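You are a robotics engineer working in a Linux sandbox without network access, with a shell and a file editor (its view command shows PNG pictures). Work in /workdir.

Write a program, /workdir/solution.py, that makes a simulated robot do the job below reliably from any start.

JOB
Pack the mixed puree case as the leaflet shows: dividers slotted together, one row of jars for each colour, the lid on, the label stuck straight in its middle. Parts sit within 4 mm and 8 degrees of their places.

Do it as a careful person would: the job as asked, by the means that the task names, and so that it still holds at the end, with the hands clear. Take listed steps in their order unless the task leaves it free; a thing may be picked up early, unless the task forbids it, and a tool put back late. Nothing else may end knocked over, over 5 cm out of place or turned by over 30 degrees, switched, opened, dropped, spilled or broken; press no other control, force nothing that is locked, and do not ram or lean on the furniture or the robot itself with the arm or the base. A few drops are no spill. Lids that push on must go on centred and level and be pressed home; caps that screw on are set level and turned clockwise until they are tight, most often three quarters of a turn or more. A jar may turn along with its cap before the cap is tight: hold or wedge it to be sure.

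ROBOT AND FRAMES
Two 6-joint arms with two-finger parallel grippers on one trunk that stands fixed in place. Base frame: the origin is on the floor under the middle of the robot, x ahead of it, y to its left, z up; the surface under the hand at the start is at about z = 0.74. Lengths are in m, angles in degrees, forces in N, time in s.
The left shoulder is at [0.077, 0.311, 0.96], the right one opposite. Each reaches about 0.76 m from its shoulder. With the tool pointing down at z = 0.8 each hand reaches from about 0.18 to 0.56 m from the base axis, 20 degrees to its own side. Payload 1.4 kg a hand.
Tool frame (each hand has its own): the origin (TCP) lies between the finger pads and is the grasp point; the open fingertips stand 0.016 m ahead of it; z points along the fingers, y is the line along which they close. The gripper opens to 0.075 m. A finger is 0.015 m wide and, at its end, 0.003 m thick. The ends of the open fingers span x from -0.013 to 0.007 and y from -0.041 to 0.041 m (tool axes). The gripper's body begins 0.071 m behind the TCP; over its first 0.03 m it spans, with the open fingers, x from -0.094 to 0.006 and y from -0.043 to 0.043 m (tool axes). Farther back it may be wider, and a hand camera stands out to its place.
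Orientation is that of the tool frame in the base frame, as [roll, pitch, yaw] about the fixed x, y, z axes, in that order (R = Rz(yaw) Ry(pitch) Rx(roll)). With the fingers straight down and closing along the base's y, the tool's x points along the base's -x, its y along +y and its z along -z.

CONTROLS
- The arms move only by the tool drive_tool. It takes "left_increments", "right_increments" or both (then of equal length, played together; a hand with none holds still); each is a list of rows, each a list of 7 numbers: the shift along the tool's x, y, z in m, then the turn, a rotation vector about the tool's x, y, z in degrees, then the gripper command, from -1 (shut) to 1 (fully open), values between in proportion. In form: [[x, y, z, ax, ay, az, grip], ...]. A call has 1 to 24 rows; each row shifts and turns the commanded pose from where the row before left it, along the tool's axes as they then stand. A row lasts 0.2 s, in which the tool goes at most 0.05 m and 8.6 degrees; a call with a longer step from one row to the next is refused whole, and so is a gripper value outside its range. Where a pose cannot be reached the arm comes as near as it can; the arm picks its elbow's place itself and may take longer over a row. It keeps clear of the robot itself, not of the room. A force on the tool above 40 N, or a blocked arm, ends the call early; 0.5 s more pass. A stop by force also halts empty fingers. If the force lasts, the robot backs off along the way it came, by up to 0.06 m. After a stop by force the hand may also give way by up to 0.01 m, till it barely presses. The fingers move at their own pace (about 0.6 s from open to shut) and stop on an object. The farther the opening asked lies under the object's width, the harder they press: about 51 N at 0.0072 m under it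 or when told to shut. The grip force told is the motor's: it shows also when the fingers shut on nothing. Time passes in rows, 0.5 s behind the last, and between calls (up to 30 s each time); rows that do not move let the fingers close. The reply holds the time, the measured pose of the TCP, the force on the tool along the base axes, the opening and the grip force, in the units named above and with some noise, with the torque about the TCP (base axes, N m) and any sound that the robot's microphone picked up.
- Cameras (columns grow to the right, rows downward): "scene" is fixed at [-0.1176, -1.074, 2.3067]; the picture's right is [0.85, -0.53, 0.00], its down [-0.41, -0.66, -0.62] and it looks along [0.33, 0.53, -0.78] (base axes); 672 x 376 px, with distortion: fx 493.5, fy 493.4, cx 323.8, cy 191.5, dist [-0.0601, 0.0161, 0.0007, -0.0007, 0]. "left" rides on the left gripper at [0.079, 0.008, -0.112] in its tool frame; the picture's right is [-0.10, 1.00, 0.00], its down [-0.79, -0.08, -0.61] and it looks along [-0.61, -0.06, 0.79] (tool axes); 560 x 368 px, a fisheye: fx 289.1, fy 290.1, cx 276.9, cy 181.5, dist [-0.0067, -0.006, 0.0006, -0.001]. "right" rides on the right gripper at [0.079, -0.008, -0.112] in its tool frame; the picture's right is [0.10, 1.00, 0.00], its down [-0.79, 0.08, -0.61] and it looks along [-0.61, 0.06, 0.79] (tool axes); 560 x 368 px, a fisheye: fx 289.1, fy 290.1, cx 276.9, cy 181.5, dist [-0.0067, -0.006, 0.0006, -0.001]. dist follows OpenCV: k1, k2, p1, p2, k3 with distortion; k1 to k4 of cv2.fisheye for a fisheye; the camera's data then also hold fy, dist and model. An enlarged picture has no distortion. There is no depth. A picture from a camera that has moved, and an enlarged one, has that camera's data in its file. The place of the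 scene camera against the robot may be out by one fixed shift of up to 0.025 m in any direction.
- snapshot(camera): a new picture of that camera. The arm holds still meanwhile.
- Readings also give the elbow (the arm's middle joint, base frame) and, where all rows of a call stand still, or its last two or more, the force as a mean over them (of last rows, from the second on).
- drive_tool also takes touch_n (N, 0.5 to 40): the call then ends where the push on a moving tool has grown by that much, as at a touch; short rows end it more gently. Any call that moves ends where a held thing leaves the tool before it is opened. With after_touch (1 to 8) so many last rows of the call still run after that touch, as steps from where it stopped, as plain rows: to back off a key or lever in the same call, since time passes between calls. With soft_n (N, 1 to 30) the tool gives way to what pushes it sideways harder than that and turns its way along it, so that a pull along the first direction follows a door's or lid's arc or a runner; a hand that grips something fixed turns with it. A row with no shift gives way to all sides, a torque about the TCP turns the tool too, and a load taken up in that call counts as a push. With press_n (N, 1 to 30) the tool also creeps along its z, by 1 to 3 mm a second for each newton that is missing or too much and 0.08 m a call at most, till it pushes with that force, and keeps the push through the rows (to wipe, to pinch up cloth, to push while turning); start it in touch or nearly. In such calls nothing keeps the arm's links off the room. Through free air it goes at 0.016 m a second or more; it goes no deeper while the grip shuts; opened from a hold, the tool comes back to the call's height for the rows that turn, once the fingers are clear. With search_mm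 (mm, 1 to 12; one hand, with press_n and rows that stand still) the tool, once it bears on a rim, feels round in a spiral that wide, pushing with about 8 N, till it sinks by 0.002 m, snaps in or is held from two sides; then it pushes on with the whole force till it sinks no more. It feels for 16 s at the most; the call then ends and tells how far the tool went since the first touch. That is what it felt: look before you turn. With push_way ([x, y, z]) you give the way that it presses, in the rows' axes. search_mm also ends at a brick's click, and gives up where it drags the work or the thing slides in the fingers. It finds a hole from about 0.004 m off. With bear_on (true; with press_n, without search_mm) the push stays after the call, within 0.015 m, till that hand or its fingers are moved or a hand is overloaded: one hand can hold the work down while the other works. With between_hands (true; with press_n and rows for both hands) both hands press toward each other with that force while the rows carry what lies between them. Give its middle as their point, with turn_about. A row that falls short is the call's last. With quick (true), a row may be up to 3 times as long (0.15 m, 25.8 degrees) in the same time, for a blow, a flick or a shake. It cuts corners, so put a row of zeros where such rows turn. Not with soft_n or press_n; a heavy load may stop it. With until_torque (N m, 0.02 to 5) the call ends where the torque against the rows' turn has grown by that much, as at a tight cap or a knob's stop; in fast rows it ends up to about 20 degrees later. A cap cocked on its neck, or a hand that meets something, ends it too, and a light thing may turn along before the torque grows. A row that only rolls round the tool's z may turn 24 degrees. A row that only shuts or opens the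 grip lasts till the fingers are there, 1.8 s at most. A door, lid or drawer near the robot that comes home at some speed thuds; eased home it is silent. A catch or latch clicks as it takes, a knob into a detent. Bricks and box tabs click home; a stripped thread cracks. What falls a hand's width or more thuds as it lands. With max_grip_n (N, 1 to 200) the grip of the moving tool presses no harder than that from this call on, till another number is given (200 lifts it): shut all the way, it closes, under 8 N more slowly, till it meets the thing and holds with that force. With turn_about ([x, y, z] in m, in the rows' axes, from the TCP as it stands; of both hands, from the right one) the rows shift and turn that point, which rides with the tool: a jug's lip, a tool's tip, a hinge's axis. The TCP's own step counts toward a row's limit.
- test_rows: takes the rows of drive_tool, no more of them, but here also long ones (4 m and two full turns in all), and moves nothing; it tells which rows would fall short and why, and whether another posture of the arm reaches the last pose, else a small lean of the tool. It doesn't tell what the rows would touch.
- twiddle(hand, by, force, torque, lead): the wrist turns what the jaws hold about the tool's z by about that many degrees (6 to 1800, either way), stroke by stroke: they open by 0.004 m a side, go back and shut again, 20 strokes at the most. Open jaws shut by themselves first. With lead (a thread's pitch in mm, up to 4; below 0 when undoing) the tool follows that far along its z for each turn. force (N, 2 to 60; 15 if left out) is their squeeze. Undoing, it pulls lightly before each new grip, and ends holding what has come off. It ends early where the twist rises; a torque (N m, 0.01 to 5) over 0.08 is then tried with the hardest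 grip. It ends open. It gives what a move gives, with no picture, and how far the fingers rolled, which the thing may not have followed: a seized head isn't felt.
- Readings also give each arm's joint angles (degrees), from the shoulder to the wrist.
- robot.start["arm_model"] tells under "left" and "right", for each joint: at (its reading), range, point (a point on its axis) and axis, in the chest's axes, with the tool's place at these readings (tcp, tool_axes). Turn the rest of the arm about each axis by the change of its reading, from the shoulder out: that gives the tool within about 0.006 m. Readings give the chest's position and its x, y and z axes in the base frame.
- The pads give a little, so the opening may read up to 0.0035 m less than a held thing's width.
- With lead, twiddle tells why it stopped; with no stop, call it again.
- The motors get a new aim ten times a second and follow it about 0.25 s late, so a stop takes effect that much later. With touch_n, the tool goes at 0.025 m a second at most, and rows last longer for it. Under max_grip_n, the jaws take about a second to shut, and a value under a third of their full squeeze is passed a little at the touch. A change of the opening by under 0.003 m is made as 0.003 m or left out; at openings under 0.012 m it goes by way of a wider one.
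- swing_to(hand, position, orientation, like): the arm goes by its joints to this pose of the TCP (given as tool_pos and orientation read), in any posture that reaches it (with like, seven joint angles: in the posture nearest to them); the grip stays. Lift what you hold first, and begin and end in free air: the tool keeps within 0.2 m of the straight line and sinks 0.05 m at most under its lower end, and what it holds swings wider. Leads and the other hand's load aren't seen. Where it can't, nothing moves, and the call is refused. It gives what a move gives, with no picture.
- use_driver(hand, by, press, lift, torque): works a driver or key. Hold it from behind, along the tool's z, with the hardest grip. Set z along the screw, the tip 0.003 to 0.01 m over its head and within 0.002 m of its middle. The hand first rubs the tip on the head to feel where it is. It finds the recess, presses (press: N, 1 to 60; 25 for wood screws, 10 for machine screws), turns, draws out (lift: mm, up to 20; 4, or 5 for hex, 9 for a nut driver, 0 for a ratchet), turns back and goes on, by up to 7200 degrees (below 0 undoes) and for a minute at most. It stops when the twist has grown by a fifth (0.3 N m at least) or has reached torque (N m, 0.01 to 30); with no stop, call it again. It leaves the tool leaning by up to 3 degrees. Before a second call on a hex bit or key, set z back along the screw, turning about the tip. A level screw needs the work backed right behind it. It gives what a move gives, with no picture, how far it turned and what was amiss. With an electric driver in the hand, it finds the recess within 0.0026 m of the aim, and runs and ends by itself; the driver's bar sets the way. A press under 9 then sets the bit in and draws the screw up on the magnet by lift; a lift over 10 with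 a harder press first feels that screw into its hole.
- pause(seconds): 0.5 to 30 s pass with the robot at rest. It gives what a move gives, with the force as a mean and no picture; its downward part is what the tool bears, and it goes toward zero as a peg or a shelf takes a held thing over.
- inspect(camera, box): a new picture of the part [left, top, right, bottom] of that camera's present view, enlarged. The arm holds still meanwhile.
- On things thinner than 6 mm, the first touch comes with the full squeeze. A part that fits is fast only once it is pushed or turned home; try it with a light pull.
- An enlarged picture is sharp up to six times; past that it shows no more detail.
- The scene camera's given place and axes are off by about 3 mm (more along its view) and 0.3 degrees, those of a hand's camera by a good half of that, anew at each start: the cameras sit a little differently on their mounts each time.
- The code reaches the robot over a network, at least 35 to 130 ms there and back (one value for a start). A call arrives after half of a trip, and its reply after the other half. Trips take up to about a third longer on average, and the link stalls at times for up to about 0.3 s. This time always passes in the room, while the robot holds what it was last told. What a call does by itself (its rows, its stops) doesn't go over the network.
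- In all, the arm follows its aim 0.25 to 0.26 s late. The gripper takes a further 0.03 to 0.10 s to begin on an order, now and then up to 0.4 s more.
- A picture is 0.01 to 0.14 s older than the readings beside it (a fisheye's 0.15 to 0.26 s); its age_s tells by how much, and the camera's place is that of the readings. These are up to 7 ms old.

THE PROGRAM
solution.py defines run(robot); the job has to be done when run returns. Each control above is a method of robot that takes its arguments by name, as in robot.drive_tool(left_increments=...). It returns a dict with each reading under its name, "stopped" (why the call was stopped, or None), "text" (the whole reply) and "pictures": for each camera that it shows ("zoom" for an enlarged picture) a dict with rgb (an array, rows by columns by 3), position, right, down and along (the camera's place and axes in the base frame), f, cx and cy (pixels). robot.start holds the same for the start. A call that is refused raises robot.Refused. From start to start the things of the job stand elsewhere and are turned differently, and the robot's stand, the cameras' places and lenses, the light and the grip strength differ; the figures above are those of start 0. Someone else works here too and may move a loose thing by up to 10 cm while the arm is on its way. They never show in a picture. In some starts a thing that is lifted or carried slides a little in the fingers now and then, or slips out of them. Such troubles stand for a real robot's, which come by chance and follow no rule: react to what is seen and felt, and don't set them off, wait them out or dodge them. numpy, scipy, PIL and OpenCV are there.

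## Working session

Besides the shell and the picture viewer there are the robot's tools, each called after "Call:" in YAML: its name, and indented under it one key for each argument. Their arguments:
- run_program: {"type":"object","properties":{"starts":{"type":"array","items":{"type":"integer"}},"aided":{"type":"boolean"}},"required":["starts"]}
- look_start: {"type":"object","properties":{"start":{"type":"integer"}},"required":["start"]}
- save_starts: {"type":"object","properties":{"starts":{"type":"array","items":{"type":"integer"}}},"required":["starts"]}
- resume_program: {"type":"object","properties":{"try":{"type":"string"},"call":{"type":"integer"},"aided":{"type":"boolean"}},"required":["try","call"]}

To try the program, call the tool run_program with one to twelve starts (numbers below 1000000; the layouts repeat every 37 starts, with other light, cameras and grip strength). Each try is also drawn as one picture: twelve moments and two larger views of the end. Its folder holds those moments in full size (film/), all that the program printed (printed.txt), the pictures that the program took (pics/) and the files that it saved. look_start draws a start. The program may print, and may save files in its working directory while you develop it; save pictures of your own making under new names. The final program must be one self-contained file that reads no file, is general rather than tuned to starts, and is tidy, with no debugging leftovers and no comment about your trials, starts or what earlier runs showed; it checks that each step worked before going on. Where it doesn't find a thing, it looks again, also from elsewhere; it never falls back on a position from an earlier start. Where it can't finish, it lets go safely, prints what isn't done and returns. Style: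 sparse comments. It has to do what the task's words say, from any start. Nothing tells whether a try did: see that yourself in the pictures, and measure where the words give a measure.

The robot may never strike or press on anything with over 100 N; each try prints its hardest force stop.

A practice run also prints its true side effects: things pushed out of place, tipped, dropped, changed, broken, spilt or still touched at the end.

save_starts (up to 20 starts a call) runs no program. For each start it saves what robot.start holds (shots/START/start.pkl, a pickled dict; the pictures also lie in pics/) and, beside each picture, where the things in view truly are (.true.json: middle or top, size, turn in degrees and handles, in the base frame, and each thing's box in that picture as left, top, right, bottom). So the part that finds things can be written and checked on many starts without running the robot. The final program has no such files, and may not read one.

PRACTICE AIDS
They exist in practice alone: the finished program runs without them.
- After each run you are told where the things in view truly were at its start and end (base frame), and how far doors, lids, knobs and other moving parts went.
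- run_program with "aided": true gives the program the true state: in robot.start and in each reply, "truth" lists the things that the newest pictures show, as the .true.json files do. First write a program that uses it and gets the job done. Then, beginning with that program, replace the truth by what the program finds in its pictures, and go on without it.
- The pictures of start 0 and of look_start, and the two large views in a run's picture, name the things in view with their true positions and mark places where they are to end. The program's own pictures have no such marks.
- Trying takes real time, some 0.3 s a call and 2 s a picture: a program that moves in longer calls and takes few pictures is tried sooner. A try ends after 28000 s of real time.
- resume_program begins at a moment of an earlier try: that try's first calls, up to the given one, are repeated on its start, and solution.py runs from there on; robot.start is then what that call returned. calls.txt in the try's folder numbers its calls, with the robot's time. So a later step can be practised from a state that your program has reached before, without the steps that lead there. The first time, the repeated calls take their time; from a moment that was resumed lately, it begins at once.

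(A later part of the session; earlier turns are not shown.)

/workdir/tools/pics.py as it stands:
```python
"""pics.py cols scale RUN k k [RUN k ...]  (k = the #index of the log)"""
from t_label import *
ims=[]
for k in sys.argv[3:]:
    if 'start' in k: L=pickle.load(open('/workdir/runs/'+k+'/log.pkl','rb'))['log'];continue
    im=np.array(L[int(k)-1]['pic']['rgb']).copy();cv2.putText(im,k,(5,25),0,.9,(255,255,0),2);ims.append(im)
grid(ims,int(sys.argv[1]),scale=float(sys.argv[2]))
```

Call:
run_program:
  starts: [148,149,150,151,152,153,154,155,156,157,158,159]

```text
start 148: the program ran to its end; ended at 1547 s after 1003 calls; force stops 0; side effects: none; picture: runs/083_start148/film.png
truly, at the start (base frame, m): puree case middle [0.484, -0.066, 0.777], turned -89.0 degrees; long divider strip middle [0.332, -0.306, 0.772], turned -93.0 degrees; long divider strip middle [0.362, -0.308, 0.772], turned -93.0 degrees; short divider strip middle [0.392, -0.31, 0.773], turned -93.0 degrees; short divider strip middle [0.422, -0.312, 0.773], turned -93.0 degrees; short divider strip middle [0.451, -0.314, 0.773], turned -93.0 degrees; puree jar middle [0.385, 0.372, 0.774], turned 77.0 degrees; puree jar middle [0.639, 0.193, 0.774], turned -55.0 degrees; puree jar middle [0.348, 0.119, 0.774], turned -125.0 degrees; puree jar middle [0.454, 0.105, 0.774], turned -73.0 degrees; puree jar middle [0.472, 0.402, 0.774], turned -42.0 degrees; puree jar middle [0.552, 0.262, 0.774], turned 167.0 degrees; puree jar middle [0.44, 0.272, 0.774], turned 44.0 degrees; puree jar middle [0.544, 0.172, 0.774], turned -94.0 degrees; puree jar middle [0.581, 0.363, 0.774], turned 158.0 degrees; puree jar middle [0.357, 0.259, 0.774], turned 7.0 degrees
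truly, at the end (base frame, m): puree case middle [0.488, -0.066, 0.777], turned -89.0 degrees; case lid middle [0.489, -0.065, 0.804], turned -89.0 degrees; case label middle [0.488, -0.066, 0.818], turned -89.0 degrees; strip holder middle [0.393, -0.31, 0.752], turned -94.0 degrees; lid rest middle [0.613, -0.413, 0.767], turned -100.0 degrees

start 149: the program ran to its end; ended at 1654 s after 1095 calls; force stops 0; side effects: none; picture: runs/083_start149/film.png
truly, at the start (base frame, m): puree case middle [0.477, -0.153, 0.777], turned 179.0 degrees; long divider strip middle [0.249, -0.397, 0.772], turned -89.0 degrees; long divider strip middle [0.279, -0.397, 0.772], turned -89.0 degrees; short divider strip middle [0.309, -0.397, 0.773], turned -89.0 degrees; short divider strip middle [0.339, -0.396, 0.773], turned -89.0 degrees; short divider strip middle [0.369, -0.396, 0.773], turned -89.0 degrees; puree jar middle [0.261, 0.265, 0.774], turned 54.0 degrees; puree jar middle [0.39, 0.066, 0.774], turned 88.0 degrees; puree jar middle [0.444, 0.169, 0.774], turned -21.0 degrees; puree jar middle [0.26, -0.019, 0.774], turned 20.0 degrees; puree jar middle [0.415, 0.438, 0.774], turned 136.0 degrees; puree jar middle [0.551, 0.062, 0.774], turned -138.0 degrees; puree jar middle [0.336, 0.167, 0.774], turned 143.0 degrees; puree jar middle [0.299, 0.075, 0.774], turned 122.0 degrees; puree jar middle [0.428, 0.311, 0.774], turned 160.0 degrees; puree jar middle [0.28, 0.402, 0.774], turned 118.0 degrees
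truly, at the end (base frame, m): puree case middle [0.475, -0.167, 0.777], turned -176.0 degrees; case lid middle [0.476, -0.165, 0.804], turned 4.0 degrees; case label middle [0.474, -0.166, 0.818], turned -176.0 degrees; strip holder middle [0.311, -0.397, 0.752], turned -89.0 degrees; lid rest middle [0.552, -0.398, 0.767], turned -86.0 degrees; label feeder middle [0.573, 0.286, 0.777], turned -88.0 degrees

start 150: the program ran to its end; ended at 1896 s after 1212 calls; force stops 0; side effects: none; picture: runs/083_start150/film.png
truly, at the start (base frame, m): puree case middle [0.474, -0.023, 0.777], turned -94.0 degrees; long divider strip middle [0.353, -0.337, 0.772], turned -102.0 degrees; long divider strip middle [0.382, -0.344, 0.772], turned -102.0 degrees; short divider strip middle [0.412, -0.35, 0.773], turned -102.0 degrees; short divider strip middle [0.441, -0.356, 0.773], turned -102.0 degrees; short divider strip middle [0.47, -0.362, 0.773], turned -102.0 degrees; puree jar middle [0.483, 0.519, 0.774], turned -169.0 degrees; puree jar middle [0.653, 0.126, 0.774], turned 127.0 degrees; puree jar middle [0.416, 0.231, 0.774], turned -89.0 degrees; puree jar middle [0.543, 0.311, 0.774], turned -117.0 degrees; puree jar middle [0.411, 0.437, 0.774], turned -169.0 degrees; puree jar middle [0.655, 0.216, 0.774], turned -61.0 degrees; puree jar middle [0.504, 0.225, 0.774], turned -111.0 degrees; puree jar middle [0.385, 0.151, 0.774], turned 161.0 degrees; puree jar middle [0.534, 0.404, 0.774], turned -42.0 degrees; puree jar middle [0.669, 0.506, 0.774], turned 80.0 degrees
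truly, at the end (base frame, m): puree case middle [0.481, -0.022, 0.777], turned -95.0 degrees; case lid middle [0.48, -0.022, 0.804], turned -95.0 degrees; case label middle [0.48, -0.022, 0.818], turned -94.0 degrees; strip holder middle [0.413, -0.35, 0.752], turned -102.0 degrees; nozzle cap middle [0.452, 0.675, 0.749], turned -55.0 degrees; nozzle cap middle [0.382, 0.715, 0.749], turned -95.0 degrees; nozzle cap middle [0.452, 0.76, 0.749], turned -75.0 degrees; lid rest middle [0.647, -0.332, 0.767], turned -97.0 degrees; nozzle cap middle [0.382, 0.8, 0.749], turned -115.0 degrees

start 151: the program ran to its end; ended at 1794 s after 1186 calls; force stops 0; side effects: none; picture: runs/083_start151/film.png
truly, at the start (base frame, m): puree case middle [0.563, -0.067, 0.777], turned -2.0 degrees; long divider strip middle [0.34, -0.339, 0.772], turned -96.0 degrees; long divider strip middle [0.369, -0.343, 0.772], turned -96.0 degrees; short divider strip middle [0.399, -0.346, 0.773], turned -96.0 degrees; short divider strip middle [0.429, -0.35, 0.773], turned -96.0 degrees; short divider strip middle [0.459, -0.353, 0.773], turned -96.0 degrees; puree jar middle [0.552, 0.255, 0.774], turned -74.0 degrees; puree jar middle [0.528, 0.348, 0.774], turned 146.0 degrees; puree jar middle [0.365, -0.15, 0.774], turned 87.0 degrees; puree jar middle [0.44, 0.12, 0.774], turned -116.0 degrees; puree jar middle [0.477, 0.255, 0.774], turned -97.0 degrees; puree jar middle [0.628, 0.085, 0.774], turned 175.0 degrees; puree jar middle [0.528, 0.099, 0.774], turned 21.0 degrees; puree jar middle [0.417, 0.501, 0.774], turned 139.0 degrees; puree jar middle [0.626, 0.173, 0.774], turned -121.0 degrees; puree jar middle [0.353, 0.219, 0.774],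 turned -79.0 degrees
truly, at the end (base frame, m): puree case middle [0.523, -0.067, 0.777], turned -20.0 degrees; case lid middle [0.524, -0.065, 0.804], turned -20.0 degrees; case label middle [0.524, -0.063, 0.818], turned 161.0 degrees; strip holder middle [0.402, -0.348, 0.752], turned -96.0 degrees; nozzle cap middle [0.382, 0.665, 0.749], turned -95.0 degrees; nozzle cap middle [0.452, 0.625, 0.749], turned -55.0 degrees; nozzle cap middle [0.452, 0.71, 0.749], turned -75.0 degrees; nozzle cap middle [0.382, 0.75, 0.749], turned -115.0 degrees; lid rest middle [0.621, -0.398, 0.767], turned -93.0 degrees

start 152: the program ran to its end; ended at 1867 s after 1248 calls; force stops 0; side effects: none; picture: runs/083_start152/film.png
truly, at the start (base frame, m): puree case middle [0.414, -0.052, 0.777], turned 97.0 degrees; long divider strip middle [0.349, -0.312, 0.772], turned -97.0 degrees; long divider strip middle [0.379, -0.316, 0.772], turned -97.0 degrees; short divider strip middle [0.409, -0.32, 0.773], turned -97.0 degrees; short divider strip middle [0.438, -0.324, 0.773], turned -97.0 degrees; short divider strip middle [0.468, -0.328, 0.773], turned -97.0 degrees; puree jar middle [0.407, 0.459, 0.774], turned -136.0 degrees; puree jar middle [0.506, 0.344, 0.774], turned 2.0 degrees; puree jar middle [0.667, 0.195, 0.774], turned 2.0 degrees; puree jar middle [0.578, 0.119, 0.774], turned -80.0 degrees; puree jar middle [0.66, 0.471, 0.774], turned 156.0 degrees; puree jar middle [0.566, 0.224, 0.774], turned 99.0 degrees; puree jar middle [0.461, 0.249, 0.774], turned 79.0 degrees; puree jar middle [0.434, 0.14, 0.774], turned -21.0 degrees; puree jar middle [0.524, 0.423, 0.774], turned -138.0 degrees; puree jar middle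 [0.339, 0.23, 0.774], turned 123.0 degrees
truly, at the end (base frame, m): puree case middle [0.419, -0.02, 0.777], turned 119.0 degrees; case lid middle [0.42, -0.019, 0.804], turned -61.0 degrees; case label middle [0.42, -0.019, 0.818], turned 119.0 degrees; strip holder middle [0.41, -0.32, 0.752], turned -97.0 degrees; nozzle cap middle [0.382, 0.715, 0.749], turned -95.0 degrees; nozzle cap middle [0.452, 0.675, 0.749], turned -55.0 degrees; nozzle cap middle [0.452, 0.76, 0.749], turned -75.0 degrees; lid rest middle [0.644, -0.351, 0.767], turned -76.0 degrees

start 153: the program ran to its end; ended at 1626 s after 1090 calls; force stops 0; side effects: none; picture: runs/083_start153/film.png
truly, at the start (base frame, m): puree case middle [0.499, -0.073, 0.777], turned -89.0 degrees; long divider strip middle [0.346, -0.315, 0.772], turned -89.0 degrees; long divider strip middle [0.376, -0.315, 0.772], turned -89.0 degrees; short divider strip middle [0.406, -0.314, 0.773], turned -89.0 degrees; short divider strip middle [0.436, -0.314, 0.773], turned -89.0 degrees; short divider strip middle [0.466, -0.313, 0.773], turned -89.0 degrees; puree jar middle [0.65, 0.142, 0.774], turned -42.0 degrees; puree jar middle [0.368, 0.246, 0.774], turned -92.0 degrees; puree jar middle [0.354, -0.093, 0.774], turned 27.0 degrees; puree jar middle [0.359, 0.156, 0.774], turned -15.0 degrees; puree jar middle [0.466, 0.499, 0.774], turned 74.0 degrees; puree jar middle [0.449, 0.117, 0.774], turned 19.0 degrees; puree jar middle [0.678, -0.013, 0.774], turned -152.0 degrees; puree jar middle [0.378, 0.346, 0.774], turned 104.0 degrees; puree jar middle [0.481, 0.389, 0.774], turned -68.0 degrees; puree jar middle [0.559, 0.339, 0.774], turned -90.0 degrees
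truly, at the end (base frame, m): puree case middle [0.534, -0.046, 0.777], turned -99.0 degrees; case lid middle [0.535, -0.046, 0.804], turned -99.0 degrees; case label middle [0.535, -0.047, 0.818], turned -98.0 degrees; strip holder middle [0.408, -0.314, 0.752], turned -89.0 degrees; nozzle cap middle [0.382, 0.665, 0.749], turned -95.0 degrees; nozzle cap middle [0.452, 0.625, 0.749], turned -55.0 degrees; lid rest middle [0.59, -0.411, 0.767], turned -91.0 degrees; nozzle cap middle [0.452, 0.71, 0.749], turned -75.0 degrees; nozzle cap middle [0.382, 0.75, 0.749], turned -115.0 degrees

start 154: the program ran to its end; ended at 1807 s after 1147 calls; force stops 0; side effects: none; picture: runs/083_start154/film.png
truly, at the start (base frame, m): puree case middle [0.447, -0.078, 0.777], turned -84.0 degrees; long divider strip middle [0.324, -0.343, 0.772], turned -88.0 degrees; long divider strip middle [0.354, -0.342, 0.772], turned -88.0 degrees; short divider strip middle [0.384, -0.341, 0.773], turned -88.0 degrees; short divider strip middle [0.414, -0.34, 0.773], turned -88.0 degrees; short divider strip middle [0.444, -0.338, 0.773], turned -88.0 degrees; puree jar middle [0.414, 0.485, 0.774], turned -48.0 degrees; puree jar middle [0.506, 0.186, 0.774], turned -1.0 degrees; puree jar middle [0.374, 0.313, 0.774], turned 0.0 degrees; puree jar middle [0.61, -0.022, 0.774], turned 65.0 degrees; puree jar middle [0.294, 0.239, 0.774], turned -90.0 degrees; puree jar middle [0.414, 0.206, 0.774], turned 94.0 degrees; puree jar middle [0.625, 0.441, 0.774], turned -172.0 degrees; puree jar middle [0.292, -0.103, 0.774], turned -48.0 degrees; puree jar middle [0.549, 0.388, 0.774], turned -100.0 degrees; puree jar middle [0.312, 0.503, 0.774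], turned -26.0 degrees
truly, at the end (base frame, m): puree case middle [0.432, -0.043, 0.777], turned -61.0 degrees; case lid middle [0.432, -0.042, 0.804], turned -61.0 degrees; case label middle [0.432, -0.042, 0.818], turned -62.0 degrees; strip holder middle [0.387, -0.341, 0.752], turned -88.0 degrees; nozzle cap middle [0.402, 0.625, 0.749], turned -55.0 degrees; nozzle cap middle [0.332, 0.665, 0.749], turned -95.0 degrees; nozzle cap middle [0.402, 0.71, 0.749], turned -75.0 degrees; lid rest middle [0.596, -0.389, 0.767], turned -85.0 degrees

start 155: the program ran to its end; ended at 2062 s after 1273 calls; force stops 0; side effects: none; picture: runs/083_start155/film.png
truly, at the start (base frame, m): puree case middle [0.356, -0.059, 0.777], turned -176.0 degrees; long divider strip middle [0.263, -0.35, 0.772], turned -79.0 degrees; long divider strip middle [0.293, -0.345, 0.772], turned -79.0 degrees; short divider strip middle [0.322, -0.339, 0.773], turned -79.0 degrees; short divider strip middle [0.352, -0.333, 0.773], turned -79.0 degrees; short divider strip middle [0.381, -0.327, 0.773], turned -79.0 degrees; puree jar middle [0.476, 0.328, 0.774], turned 78.0 degrees; puree jar middle [0.359, 0.449, 0.774], turned -79.0 degrees; puree jar middle [0.307, 0.211, 0.774], turned -81.0 degrees; puree jar middle [0.568, -0.131, 0.774], turned -127.0 degrees; puree jar middle [0.263, 0.385, 0.774], turned 118.0 degrees; puree jar middle [0.317, 0.13, 0.774], turned -134.0 degrees; puree jar middle [0.465, 0.235, 0.774], turned 43.0 degrees; puree jar middle [0.539, 0.063, 0.774], turned 12.0 degrees; puree jar middle [0.455, 0.453, 0.774], turned -152.0 degrees; puree jar middle [0.385, 0.351, 0.774], turned -159.0 degrees
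truly, at the end (base frame, m): puree case middle [0.307, -0.039, 0.777], turned 162.0 degrees; case lid middle [0.309, -0.038, 0.804], turned -18.0 degrees; case label middle [0.308, -0.04, 0.818], turned 161.0 degrees; strip holder middle [0.325, -0.338, 0.752], turned -79.0 degrees; nozzle cap middle [0.352, 0.675, 0.749], turned -55.0 degrees; lid rest middle [0.542, -0.33, 0.767], turned -93.0 degrees; nozzle cap middle [0.352, 0.76, 0.749], turned -75.0 degrees; label feeder middle [0.614, 0.329, 0.777], turned -98.0 degrees

start 156: the program ran to its end; ended at 1795 s after 1160 calls; force stops 0; side effects: none; picture: runs/083_start156/film.png
truly, at the start (base frame, m): puree case middle [0.393, -0.03, 0.777], turned 162.0 degrees; long divider strip middle [0.296, -0.292, 0.772], turned -97.0 degrees; long divider strip middle [0.325, -0.296, 0.772], turned -97.0 degrees; short divider strip middle [0.355, -0.3, 0.773], turned -97.0 degrees; short divider strip middle [0.385, -0.303, 0.773], turned -97.0 degrees; short divider strip middle [0.415, -0.307, 0.773], turned -97.0 degrees; puree jar middle [0.606, 0.069, 0.774], turned -175.0 degrees; puree jar middle [0.389, 0.416, 0.774], turned 36.0 degrees; puree jar middle [0.308, 0.316, 0.774], turned 92.0 degrees; puree jar middle [0.528, 0.213, 0.774], turned -130.0 degrees; puree jar middle [0.29, 0.406, 0.774], turned 36.0 degrees; puree jar middle [0.465, 0.543, 0.774], turned -11.0 degrees; puree jar middle [0.623, 0.21, 0.774], turned 10.0 degrees; puree jar middle [0.383, 0.152, 0.774], turned 33.0 degrees; puree jar middle [0.536, 0.441, 0.774], turned 39.0 degrees; puree jar middle [0.355, 0.507, 0.774], turned -159.0 degrees
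truly, at the end (base frame, m): puree case middle [0.395, -0.027, 0.777], turned 161.0 degrees; case lid middle [0.396, -0.026, 0.804], turned -19.0 degrees; case label middle [0.396, -0.026, 0.818], turned 161.0 degrees; strip holder middle [0.358, -0.3, 0.752], turned -97.0 degrees; nozzle cap middle [0.402, 0.675, 0.749], turned -55.0 degrees; nozzle cap middle [0.332, 0.715, 0.749], turned -95.0 degrees; lid rest middle [0.568, -0.342, 0.767], turned -97.0 degrees; nozzle cap middle [0.402, 0.76, 0.749], turned -75.0 degrees; nozzle cap middle [0.332, 0.8, 0.749], turned -115.0 degrees

start 157: the program ran to its end; ended at 1641 s after 1108 calls; force stops 0; side effects: none; picture: runs/083_start157/film.png
truly, at the start (base frame, m): puree case middle [0.45, -0.073, 0.777], turned 179.0 degrees; long divider strip middle [0.303, -0.356, 0.772], turned -80.0 degrees; long divider strip middle [0.333, -0.351, 0.772], turned -80.0 degrees; short divider strip middle [0.362, -0.346, 0.773], turned -80.0 degrees; short divider strip middle [0.392, -0.341, 0.773], turned -80.0 degrees; short divider strip middle [0.421, -0.336, 0.773], turned -80.0 degrees; puree jar middle [0.501, 0.506, 0.774], turned 138.0 degrees; puree jar middle [0.351, 0.226, 0.774], turned -131.0 degrees; puree jar middle [0.307, 0.425, 0.774], turned 132.0 degrees; puree jar middle [0.646, 0.151, 0.774], turned -72.0 degrees; puree jar middle [0.302, 0.337, 0.774], turned 170.0 degrees; puree jar middle [0.626, 0.039, 0.774], turned 112.0 degrees; puree jar middle [0.464, 0.163, 0.774], turned 114.0 degrees; puree jar middle [0.308, 0.096, 0.774], turned -180.0 degrees; puree jar middle [0.528, 0.415, 0.774], turned -174.0 degrees; puree jar middle [0.46, 0.078, 0.774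], turned -76.0 degrees
truly, at the end (base frame, m): puree case middle [0.451, -0.074, 0.777], turned 178.0 degrees; case lid middle [0.451, -0.072, 0.804], turned -2.0 degrees; case label middle [0.451, -0.073, 0.818], turned 178.0 degrees; strip holder middle [0.365, -0.345, 0.752], turned -81.0 degrees; nozzle cap middle [0.332, 0.715, 0.749], turned -95.0 degrees; lid rest middle [0.557, -0.309, 0.767], turned -92.0 degrees

start 158: the program ran to its end; ended at 1687 s after 1096 calls; force stops 0; side effects: none; picture: runs/083_start158/film.png
truly, at the start (base frame, m): puree case middle [0.467, -0.206, 0.777], turned -86.0 degrees; long divider strip middle [0.312, -0.507, 0.772], turned -88.0 degrees; long divider strip middle [0.342, -0.505, 0.772], turned -88.0 degrees; short divider strip middle [0.372, -0.504, 0.773], turned -88.0 degrees; short divider strip middle [0.402, -0.503, 0.773], turned -88.0 degrees; short divider strip middle [0.432, -0.502, 0.773], turned -88.0 degrees; puree jar middle [0.521, 0.223, 0.774], turned 87.0 degrees; puree jar middle [0.472, 0.025, 0.774], turned 53.0 degrees; puree jar middle [0.404, 0.147, 0.774], turned 16.0 degrees; puree jar middle [0.652, -0.031, 0.774], turned 97.0 degrees; puree jar middle [0.286, 0.358, 0.774], turned 160.0 degrees; puree jar middle [0.636, -0.178, 0.774], turned -7.0 degrees; puree jar middle [0.519, 0.304, 0.774], turned 12.0 degrees; puree jar middle [0.313, -0.216, 0.774], turned 9.0 degrees; puree jar middle [0.437, 0.403, 0.774], turned -128.0 degrees; puree jar middle [0.354, 0.232, 0.774], turned -43.0 degrees
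truly, at the end (base frame, m): puree case middle [0.484, -0.179, 0.777], turned -95.0 degrees; case lid middle [0.486, -0.179, 0.804], turned -95.0 degrees; case label middle [0.485, -0.179, 0.818], turned -95.0 degrees; strip holder middle [0.373, -0.504, 0.752], turned -88.0 degrees; nozzle cap middle [0.332, 0.565, 0.749], turned -95.0 degrees; nozzle cap middle [0.402, 0.525, 0.749], turned -55.0 degrees; nozzle cap middle [0.402, 0.61, 0.749], turned -75.0 degrees; nozzle cap middle [0.332, 0.65, 0.749], turned -115.0 degrees; lid rest middle [0.584, -0.491, 0.767], turned -94.0 degrees

start 159: the program ran to its end; ended at 1574 s after 997 calls; force stops 1, the hardest at 40 N; side effects: none; picture: runs/083_start159/film.png
truly, at the start (base frame, m): puree case middle [0.537, -0.153, 0.777], turned -96.0 degrees; long divider strip middle [0.33, -0.409, 0.772], turned -94.0 degrees; long divider strip middle [0.36, -0.41, 0.772], turned -94.0 degrees; short divider strip middle [0.39, -0.412, 0.773], turned -94.0 degrees; short divider strip middle [0.42, -0.414, 0.773], turned -94.0 degrees; short divider strip middle [0.45, -0.416, 0.773], turned -94.0 degrees; puree jar middle [0.44, 0.421, 0.774], turned -98.0 degrees; puree jar middle [0.432, 0.172, 0.774], turned -35.0 degrees; puree jar middle [0.305, 0.1, 0.774], turned 175.0 degrees; puree jar middle [0.513, 0.069, 0.774], turned 133.0 degrees; puree jar middle [0.344, 0.349, 0.774], turned 124.0 degrees; puree jar middle [0.604, 0.104, 0.774], turned -146.0 degrees; puree jar middle [0.402, 0.043, 0.774], turned 29.0 degrees; puree jar middle [0.351, -0.109, 0.774], turned 8.0 degrees; puree jar middle [0.496, 0.284, 0.774], turned -45.0 degrees; puree jar middle [0.312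, 0.186, 0.774], turned -96.0 degrees
truly, at the end (base frame, m): puree case middle [0.496, -0.152, 0.777], turned -81.0 degrees; case lid middle [0.497, -0.152, 0.804], turned -81.0 degrees; case label middle [0.584, 0.244, 0.815], turned -3.0 degrees; strip holder middle [0.392, -0.413, 0.752], turned -94.0 degrees; nozzle cap middle [0.402, 0.575, 0.749], turned -55.0 degrees; lid rest middle [0.586, -0.446, 0.767], turned -84.0 degrees
Not done: label. Gave up because the label is not seen on the lid.
```

```bash
cd /workdir/runs; for d in 083_start*; do echo "$d $(cat $d/printed.txt | head -3 | cut -c1-150) | $(grep ' laid ' $d/log.txt | tail -1 | cut -d' ' -f3-) | corners $(grep -c ' corners' $d/log.txt)"; grep " note \(trouble\|caught\)" $d/log.txt | cut -c1-130 | sed 's/^/     /'; done; grep -A75 "label plan" 083_start159/log.txt | cut -c1-170 | head -90
```

```text
083_start148  | (0.0007 -0.0000 0.0005|[0.7 0.5 0.5]) | corners 1
     #86/503 note caught green jar 1 0.04701 [1. 0.]
083_start149  | (0.0016 0.0014 0.0006|[-0.5  0.7  0.5]) | corners 2
     #23/73 note caught long strip 1 0.06452 0
     #23/84 note caught long strip 1 0.06526 0
     #23/94 note caught long strip 1 0.06513 2.5
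     #23/105 note caught long strip 1 0.06503 -2.5
     #23/114 note caught long strip 1 0.06443 5
     #23/123 note caught long strip 1 0.06479 -5
     #23/129 note trouble the long strip 1 is caught on its way
083_start150  | (0.0004 -0.0006 0.0005|[0.8 0.6 0.4]) | corners 2
     #26/80 note caught long strip 1 0.06531 0
     #60/336 note trouble the purple jar 3 slipped out
     #97/525 note trouble the purple jar 4 slipped out
     #121/619 note trouble the green jar 1 slipped out
     #152/761 note caught green jar 2 0.04767 [0. 0.]
     #152/772 note caught green jar 2 0.04842 [-2.5 -2.4]
083_start151  | (-0.0004 -0.0021 0.0005|[-0.6  0.6  0.1]) | corners 2
     #49/177 note caught long strip 2 0.0589 0
     #49/185 note caught long strip 2 0.06557 0
     #49/197 note caught long strip 2 0.06108 2.5
     #49/208 note caught long strip 2 0.05994 -2.5
     #82/433 note trouble the purple jar 1 slipped out
083_start152  | (0.0001 0.0008 0.0006|[-0.7 -0.3 -0.1]) | corners 2
     #78/365 note trouble the purple jar 2 slipped out
     #122/608 note caught green jar 1 0.04693 [0. 0.]
     #146/808 note caught orange jar 1 0.04837 [0. 1.]
     #157/893 note trouble the orange jar 3 slipped out
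083_start153  | (0.0010 -0.0004 0.0005|[0.7 0.6 1.2]) | corners 2
     #116/690 note trouble the orange jar 3 slipped out
083_start154  | (-0.0001 -0.0004 0.0006|[ 0.7  0.2 -0.7]) | corners 2
     #30/106 note caught long strip 1 0.05965 0
     #37/173 note caught long strip 2 0.05845 0
     #38/189 note caught long strip 2 0.03176 0
     #82/489 note trouble the purple jar 2 slipped out
     #130/755 note trouble the orange jar 2 slipped out
083_start155  | (0.0002 0.0021 0.0008|[-0.8  0.5 -0.2]) | corners 3
     #68/345 note trouble the purple jar 3 slipped out
     #89/424 note trouble the purple jar 3 is not where it was
     #168/953 note trouble a pose is out of reach
     #171/995 note trouble a pose is out of reach
083_start156  | (0.0000 0.0005 0.0007|[-1.   0.6  0.2]) | corners 2
     #57/262 note trouble the short strip 3 is not seen in the hand
     #68/317 note trouble the purple jar 3 is not where it was
     #122/625 note trouble the green jar 1 slipped out
     #146/720 note trouble the green jar 4 slipped out
083_start157  | (0.0002 0.0005 0.0006|[-0.6  0.9  0.6]) | corners 2
     #64/350 note trouble the purple jar 3 is not where it was
     #89/452 note caught purple jar 3 0.06331 [-1. -1.]
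     #89/462 note caught purple jar 3 0.0675 [-3.6 -3.4]
083_start158  | (0.0008 -0.0006 0.0006|[0.9 0.5 0.3]) | corners 2
     #77/442 note trouble the purple jar 1 is not where it was
     #102/546 note caught green jar 3 0.04805 [0. 0.]
     #102/553 note caught green jar 3 0.0488 [ 1.  -3.3]
     #150/911 note trouble the case is not seen under the lid
083_start159 Not done: label. Gave up because the label is not seen on the lid. |  | corners 2
     #154/929 note trouble the label is not seen in the hand
     #158/943 note trouble the label is not seen on the lid
     #160/952 note trouble the label is not seen in the hand
     #164/966 note trouble the label is not seen on the lid
     #164/967 note trouble stopped in row 17 (left hand): the force on the tool passed its limit at 40 N (the readings are from after t
     #166/982 note trouble the label is not seen in the hand
     #170/996 note trouble the label is not seen on the lid
#151/907 note label plan (0.5817 0.2406 0.8160|[  0.    0.  -89.6]) -1 [-32.  90.  29.]
#152/911 check left label n46/86 odd1.2
#152/911 check left label n79/85 odd1.5
#152/916 peel 0.006 [-0.5 -0.2 -1.8]
#152/917 peel 0.012 [-0.6  1.9 -3. ]
#152/918 peel 0.018 [-0.4  0.2 -3. ]
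#152/919 peel 0.025 [-0.5 -0.2 -0.5]
#152/920 peel 0.032 [-0.6 -0.3 -1.9]
#152/921 peel 0.04 [ 0.3 -0.4  0.2]
#152/922 state 1
#152/925 outlook 0.8261 0.7205
#153/927 check right lid n101/102 odd0.5
#154/929 sight n101/101 odd0.3 None
#154/929 note trouble the label is not seen in the hand
#154/929 state 1
#155/935 check right lid n135/135 odd1.0
#155/935 sight n135/135 odd0.5 None
#156/937 check right lid n142/142 odd1.8
#156/937 sight n142/142 odd0.8 None
#157/939 check right lid n142/142 odd0.3
#157/939 sight n142/142 odd0.2 None
#158/942 spot left label None 0.2945 (0.6130 0.2500 0.8150|[  0.   0. -90.])
#158/942 spot left label None 0.2578 (0.6190 0.2740 0.8150|[  0.   0. -48.])
#158/942 spot left label None 0.2263 (0.6370 0.2530 0.8150|[  0.   0. -60.])
#158/942 spot left label None 0.157 (0.5620 0.3280 0.8150|[  0.   0. -78.])
#158/942 spot left label None 0.1456 (0.5410 0.1630 0.8150|[  0.   0. -48.])
#158/943 note trouble the label is not seen on the lid
#158/943 state 1
#158/945 state 1
#158/948 outlook 0.8478 0.7173
#159/950 check right lid n113/122 odd0.5
#160/952 sight n114/122 odd0.3 None
#160/952 note trouble the label is not seen in the hand
#160/952 state 1
#161/958 check right lid n138/138 odd0.2
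#161/958 sight n138/138 odd0.2 None
#162/960 check right lid n140/140 odd1.2
#162/960 sight n140/140 odd0.6 None
#163/962 check right lid n141/141 odd0.6
#163/962 sight n141/141 odd0.3 None
#164/965 spot left label None 0.2835 (0.6040 0.2500 0.8150|[  0.   0. -84.])
#164/965 spot left label None 0.2628 (0.6100 0.2740 0.8150|[  0.   0. -42.])
#164/965 spot left label None 0.259 (0.9130 -0.2420 0.8150|[  0.   0. -54.])
#164/965 spot left label None 0.2264 (0.9280 -0.2630 0.8150|[  0.   0. -48.])
#164/965 spot left label None 0.2236 (0.8950 -0.2240 0.8150|[  0.   0. -48.])
#164/966 note trouble the label is not seen on the lid
#164/966 state 1
#164/967 text ['stopped in row 17 (left hand): the force on the tool passed its limit at 40 N (the readings are from after the stop); the commanded pose is now the measur
#164/967 stopped left stopped in row 17 (left hand): the force on the tool passed its limit at 40 N (the readings are from after the stop); the commanded pose is now the 
#164/967 note trouble stopped in row 17 (left hand): the force on the tool passed its limit at 40 N (the readings are from after the stop); the commanded pose is now the 
#164/967 state 1
#164/974 state 1
#164/977 outlook 0.8478 0.7173
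#165/980 check right lid n111/118 odd0.3
#166/982 sight n115/124 odd0.3 None
#166/982 note trouble the label is not seen in the hand
#166/982 state 1
#167/989 check right lid n142/142 odd0.5
#167/989 sight n140/140 odd0.2 None
#168/991 check right lid n142/142 odd1.0
#168/991 sight n142/142 odd0.5 None
#169/993 check right lid n143/143 odd0.9
#169/993 sight n143/143 odd0.6 None
#170/996 spot left label n79/83 odd1.3 0.3315 (0.5830 0.2470 0.8150|[  0.   0. -96.])
#170/996 spot left label None 0.2562 (0.9130 -0.2390 0.8150|[  0.   0. -54.])
#170/996 spot left label None 0.2253 (0.9280 -0.2600 0.8150|[  0.   0. -48.])
#170/996 spot left label None 0.2247 (0.8950 -0.2210 0.8150|[  0.   0. -48.])
#170/996 spot left label None 0.216 (0.6820 -0.0200 0.8150|[  0.   0. -48.])
#170/996 note trouble the label is not seen on the lid
```

View /workdir/runs/083_start159/film.png

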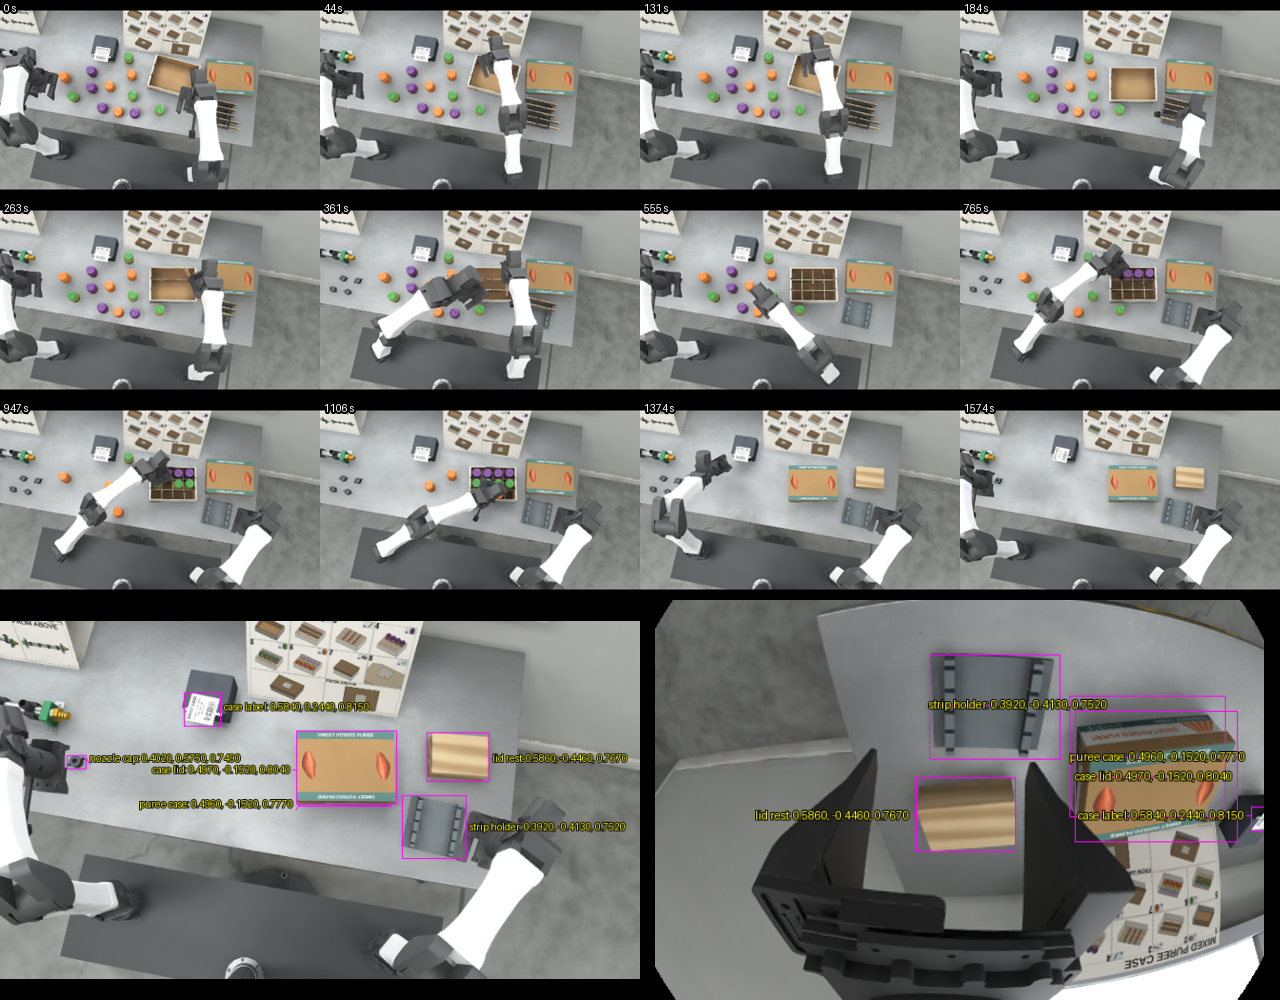

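```bash
cd /workdir/tools; grep -B8 "label plan" ../runs/083_start159/log.txt | cut -c1-170; python pics.py 3 1 083_start159 149 150 151 153 157 169
```

```text
#148/891 lid on n161/167 odd2.0
#148/891 corners [-0.9 -0.7 -1.3 -1.2] [0.1 0.5]
#148/895 press [1.2 0.3 0.3]
#149/901 lid on n161/172 odd0.8
#149/901 state 1
#150/905 check left label n44/88 odd2.2
#150/905 check left label n78/87 odd1.6
#151/907 check left label n88/92 odd1.5
#151/907 note label plan (0.5817 0.2406 0.8160|[  0.    0.  -89.6]) -1 [-32.  90.  29.]
```

View /tmp/m.png

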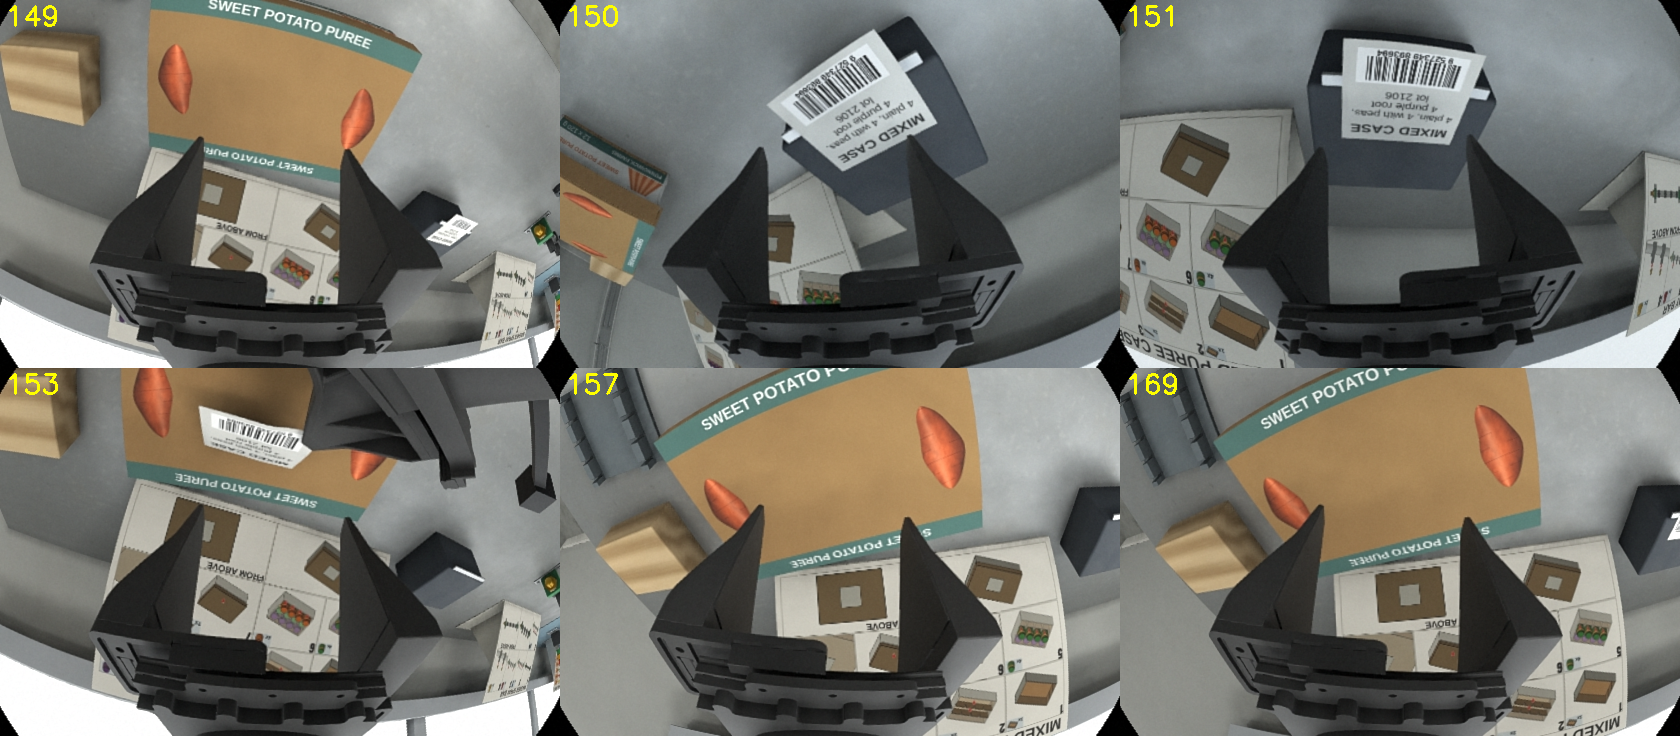

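```bash
cd /workdir/tools; cat pics.py; python pics.py 3 1 083_start159 152 154 158 160 164 170; sed -n '/^class Label/,$p' ../src/models.py; sed -n '/^def fit_thing/,/^def [a-z]*(/p' ../src/track.py | head -70
```

```text
"""pics.py cols scale RUN k k [RUN k ...]  (k = the #index of the log)"""
from t_label import *
ims=[]
for k in sys.argv[3:]:
    if 'start' in k: L=pickle.load(open('/workdir/runs/'+k+'/log.pkl','rb'))['log'];continue
    im=np.array(L[int(k)-1]['pic']['rgb']).copy();cv2.putText(im,k,(5,25),0,.9,(255,255,0),2);ims.append(im)
grid(ims,int(sys.argv[1]),scale=float(sys.argv[2]))
class Label(Thing):
    """The origin is the label's middle; y points to the top of its text."""
    name, pattern, level, yaws = 'label', LABEL_PATTERN, .815, range(-138, -40, 6)
    A, B, GROUND = .038, .038, (.065, .1)
    z, lift, strong, noise, near, share = .815, .002, .4, 2., .28, .8
    solids, width = [block(-A, A, -B, B, -.001, 0)], 0

    def __init__(self, part=-B):
        self.part = part
        self.enough = .45 * len(self.edges(None))

    def edges(self, eye):
        """The outline of the part beyond y = self.part."""
        a, b = self.A, self.B
        E = [edge([-a + .002, s * b, 0], [a - .002, s * b, 0], [0, -s, 0], step=.003) for s in (1, -1) if s * b >= self.part]
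        E += [edge([s * a, self.part + .002, 0], [s * a, b - .002, 0], [-s, 0, 0], step=.003) for s in (1, -1)]
        return np.concatenate(E)


DISPENSER = block(-.052, .052, -.012, .085, -.075, -.001)


def fit_thing(shot, thing, T, cov, room=None):
    """Track a thing from its likely pose in the camera; None where the picture doesn't bear it out."""
    E = thing.edges(inv(T)[:3, 3])
    if room:
        E = E[~room.hides(shot.camera()[:3, 3], apply(shot.camera() @ T, E[:, :3]))]
    if len(E) < thing.enough:
        return None
    fit = track(shot, T, E, thing.maps(shot), shot.free, cov, thing.strong, thing.noise, thing.slack)
    return fit if fit and fit['count'] >= thing.enough else None


def find_jars(shots, colour):
    """Places where the pictures agree on a cap of that colour, with the share of agreement."""
    top = floor_grid(TABLE + .068, (.1, .85, -.62, .6))
    r = np.hypot(*np.mgrid[-11:12, -11:12]) * CELL
    disc, ring = [(m / m.sum()).astype(np.float32) for m in (r < .0185, (r > .026) & (r < .032))]
    total, weight = 0, 1e-6
    for shot in shots:
        cap, seen = shot.at(shot.colour(colour), top)
        eye = shot.camera()[:3, 3]
        slant = (eye[2] - top[..., 2]) / np.linalg.norm(top - eye, axis=-1)
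        w = (cv2.filter2D(seen.astype(np.float32), -1, disc) > .97) * (slant > .42) * slant ** 2
        body, below = shot.at(shot.colour('tinted'), top - [0, 0, .045])
        score = cv2.filter2D(cap, -1, disc) - .3 * cv2.filter2D(cap * seen, -1, ring) - .5 * (1 - body) * below
        total, weight = total + w * score, weight + w
    score = (total / (weight + .05)).astype(np.float32)
    return [(v, top[i, j, :2]) for i, j, v in peaks(score, 10, .045)]
```

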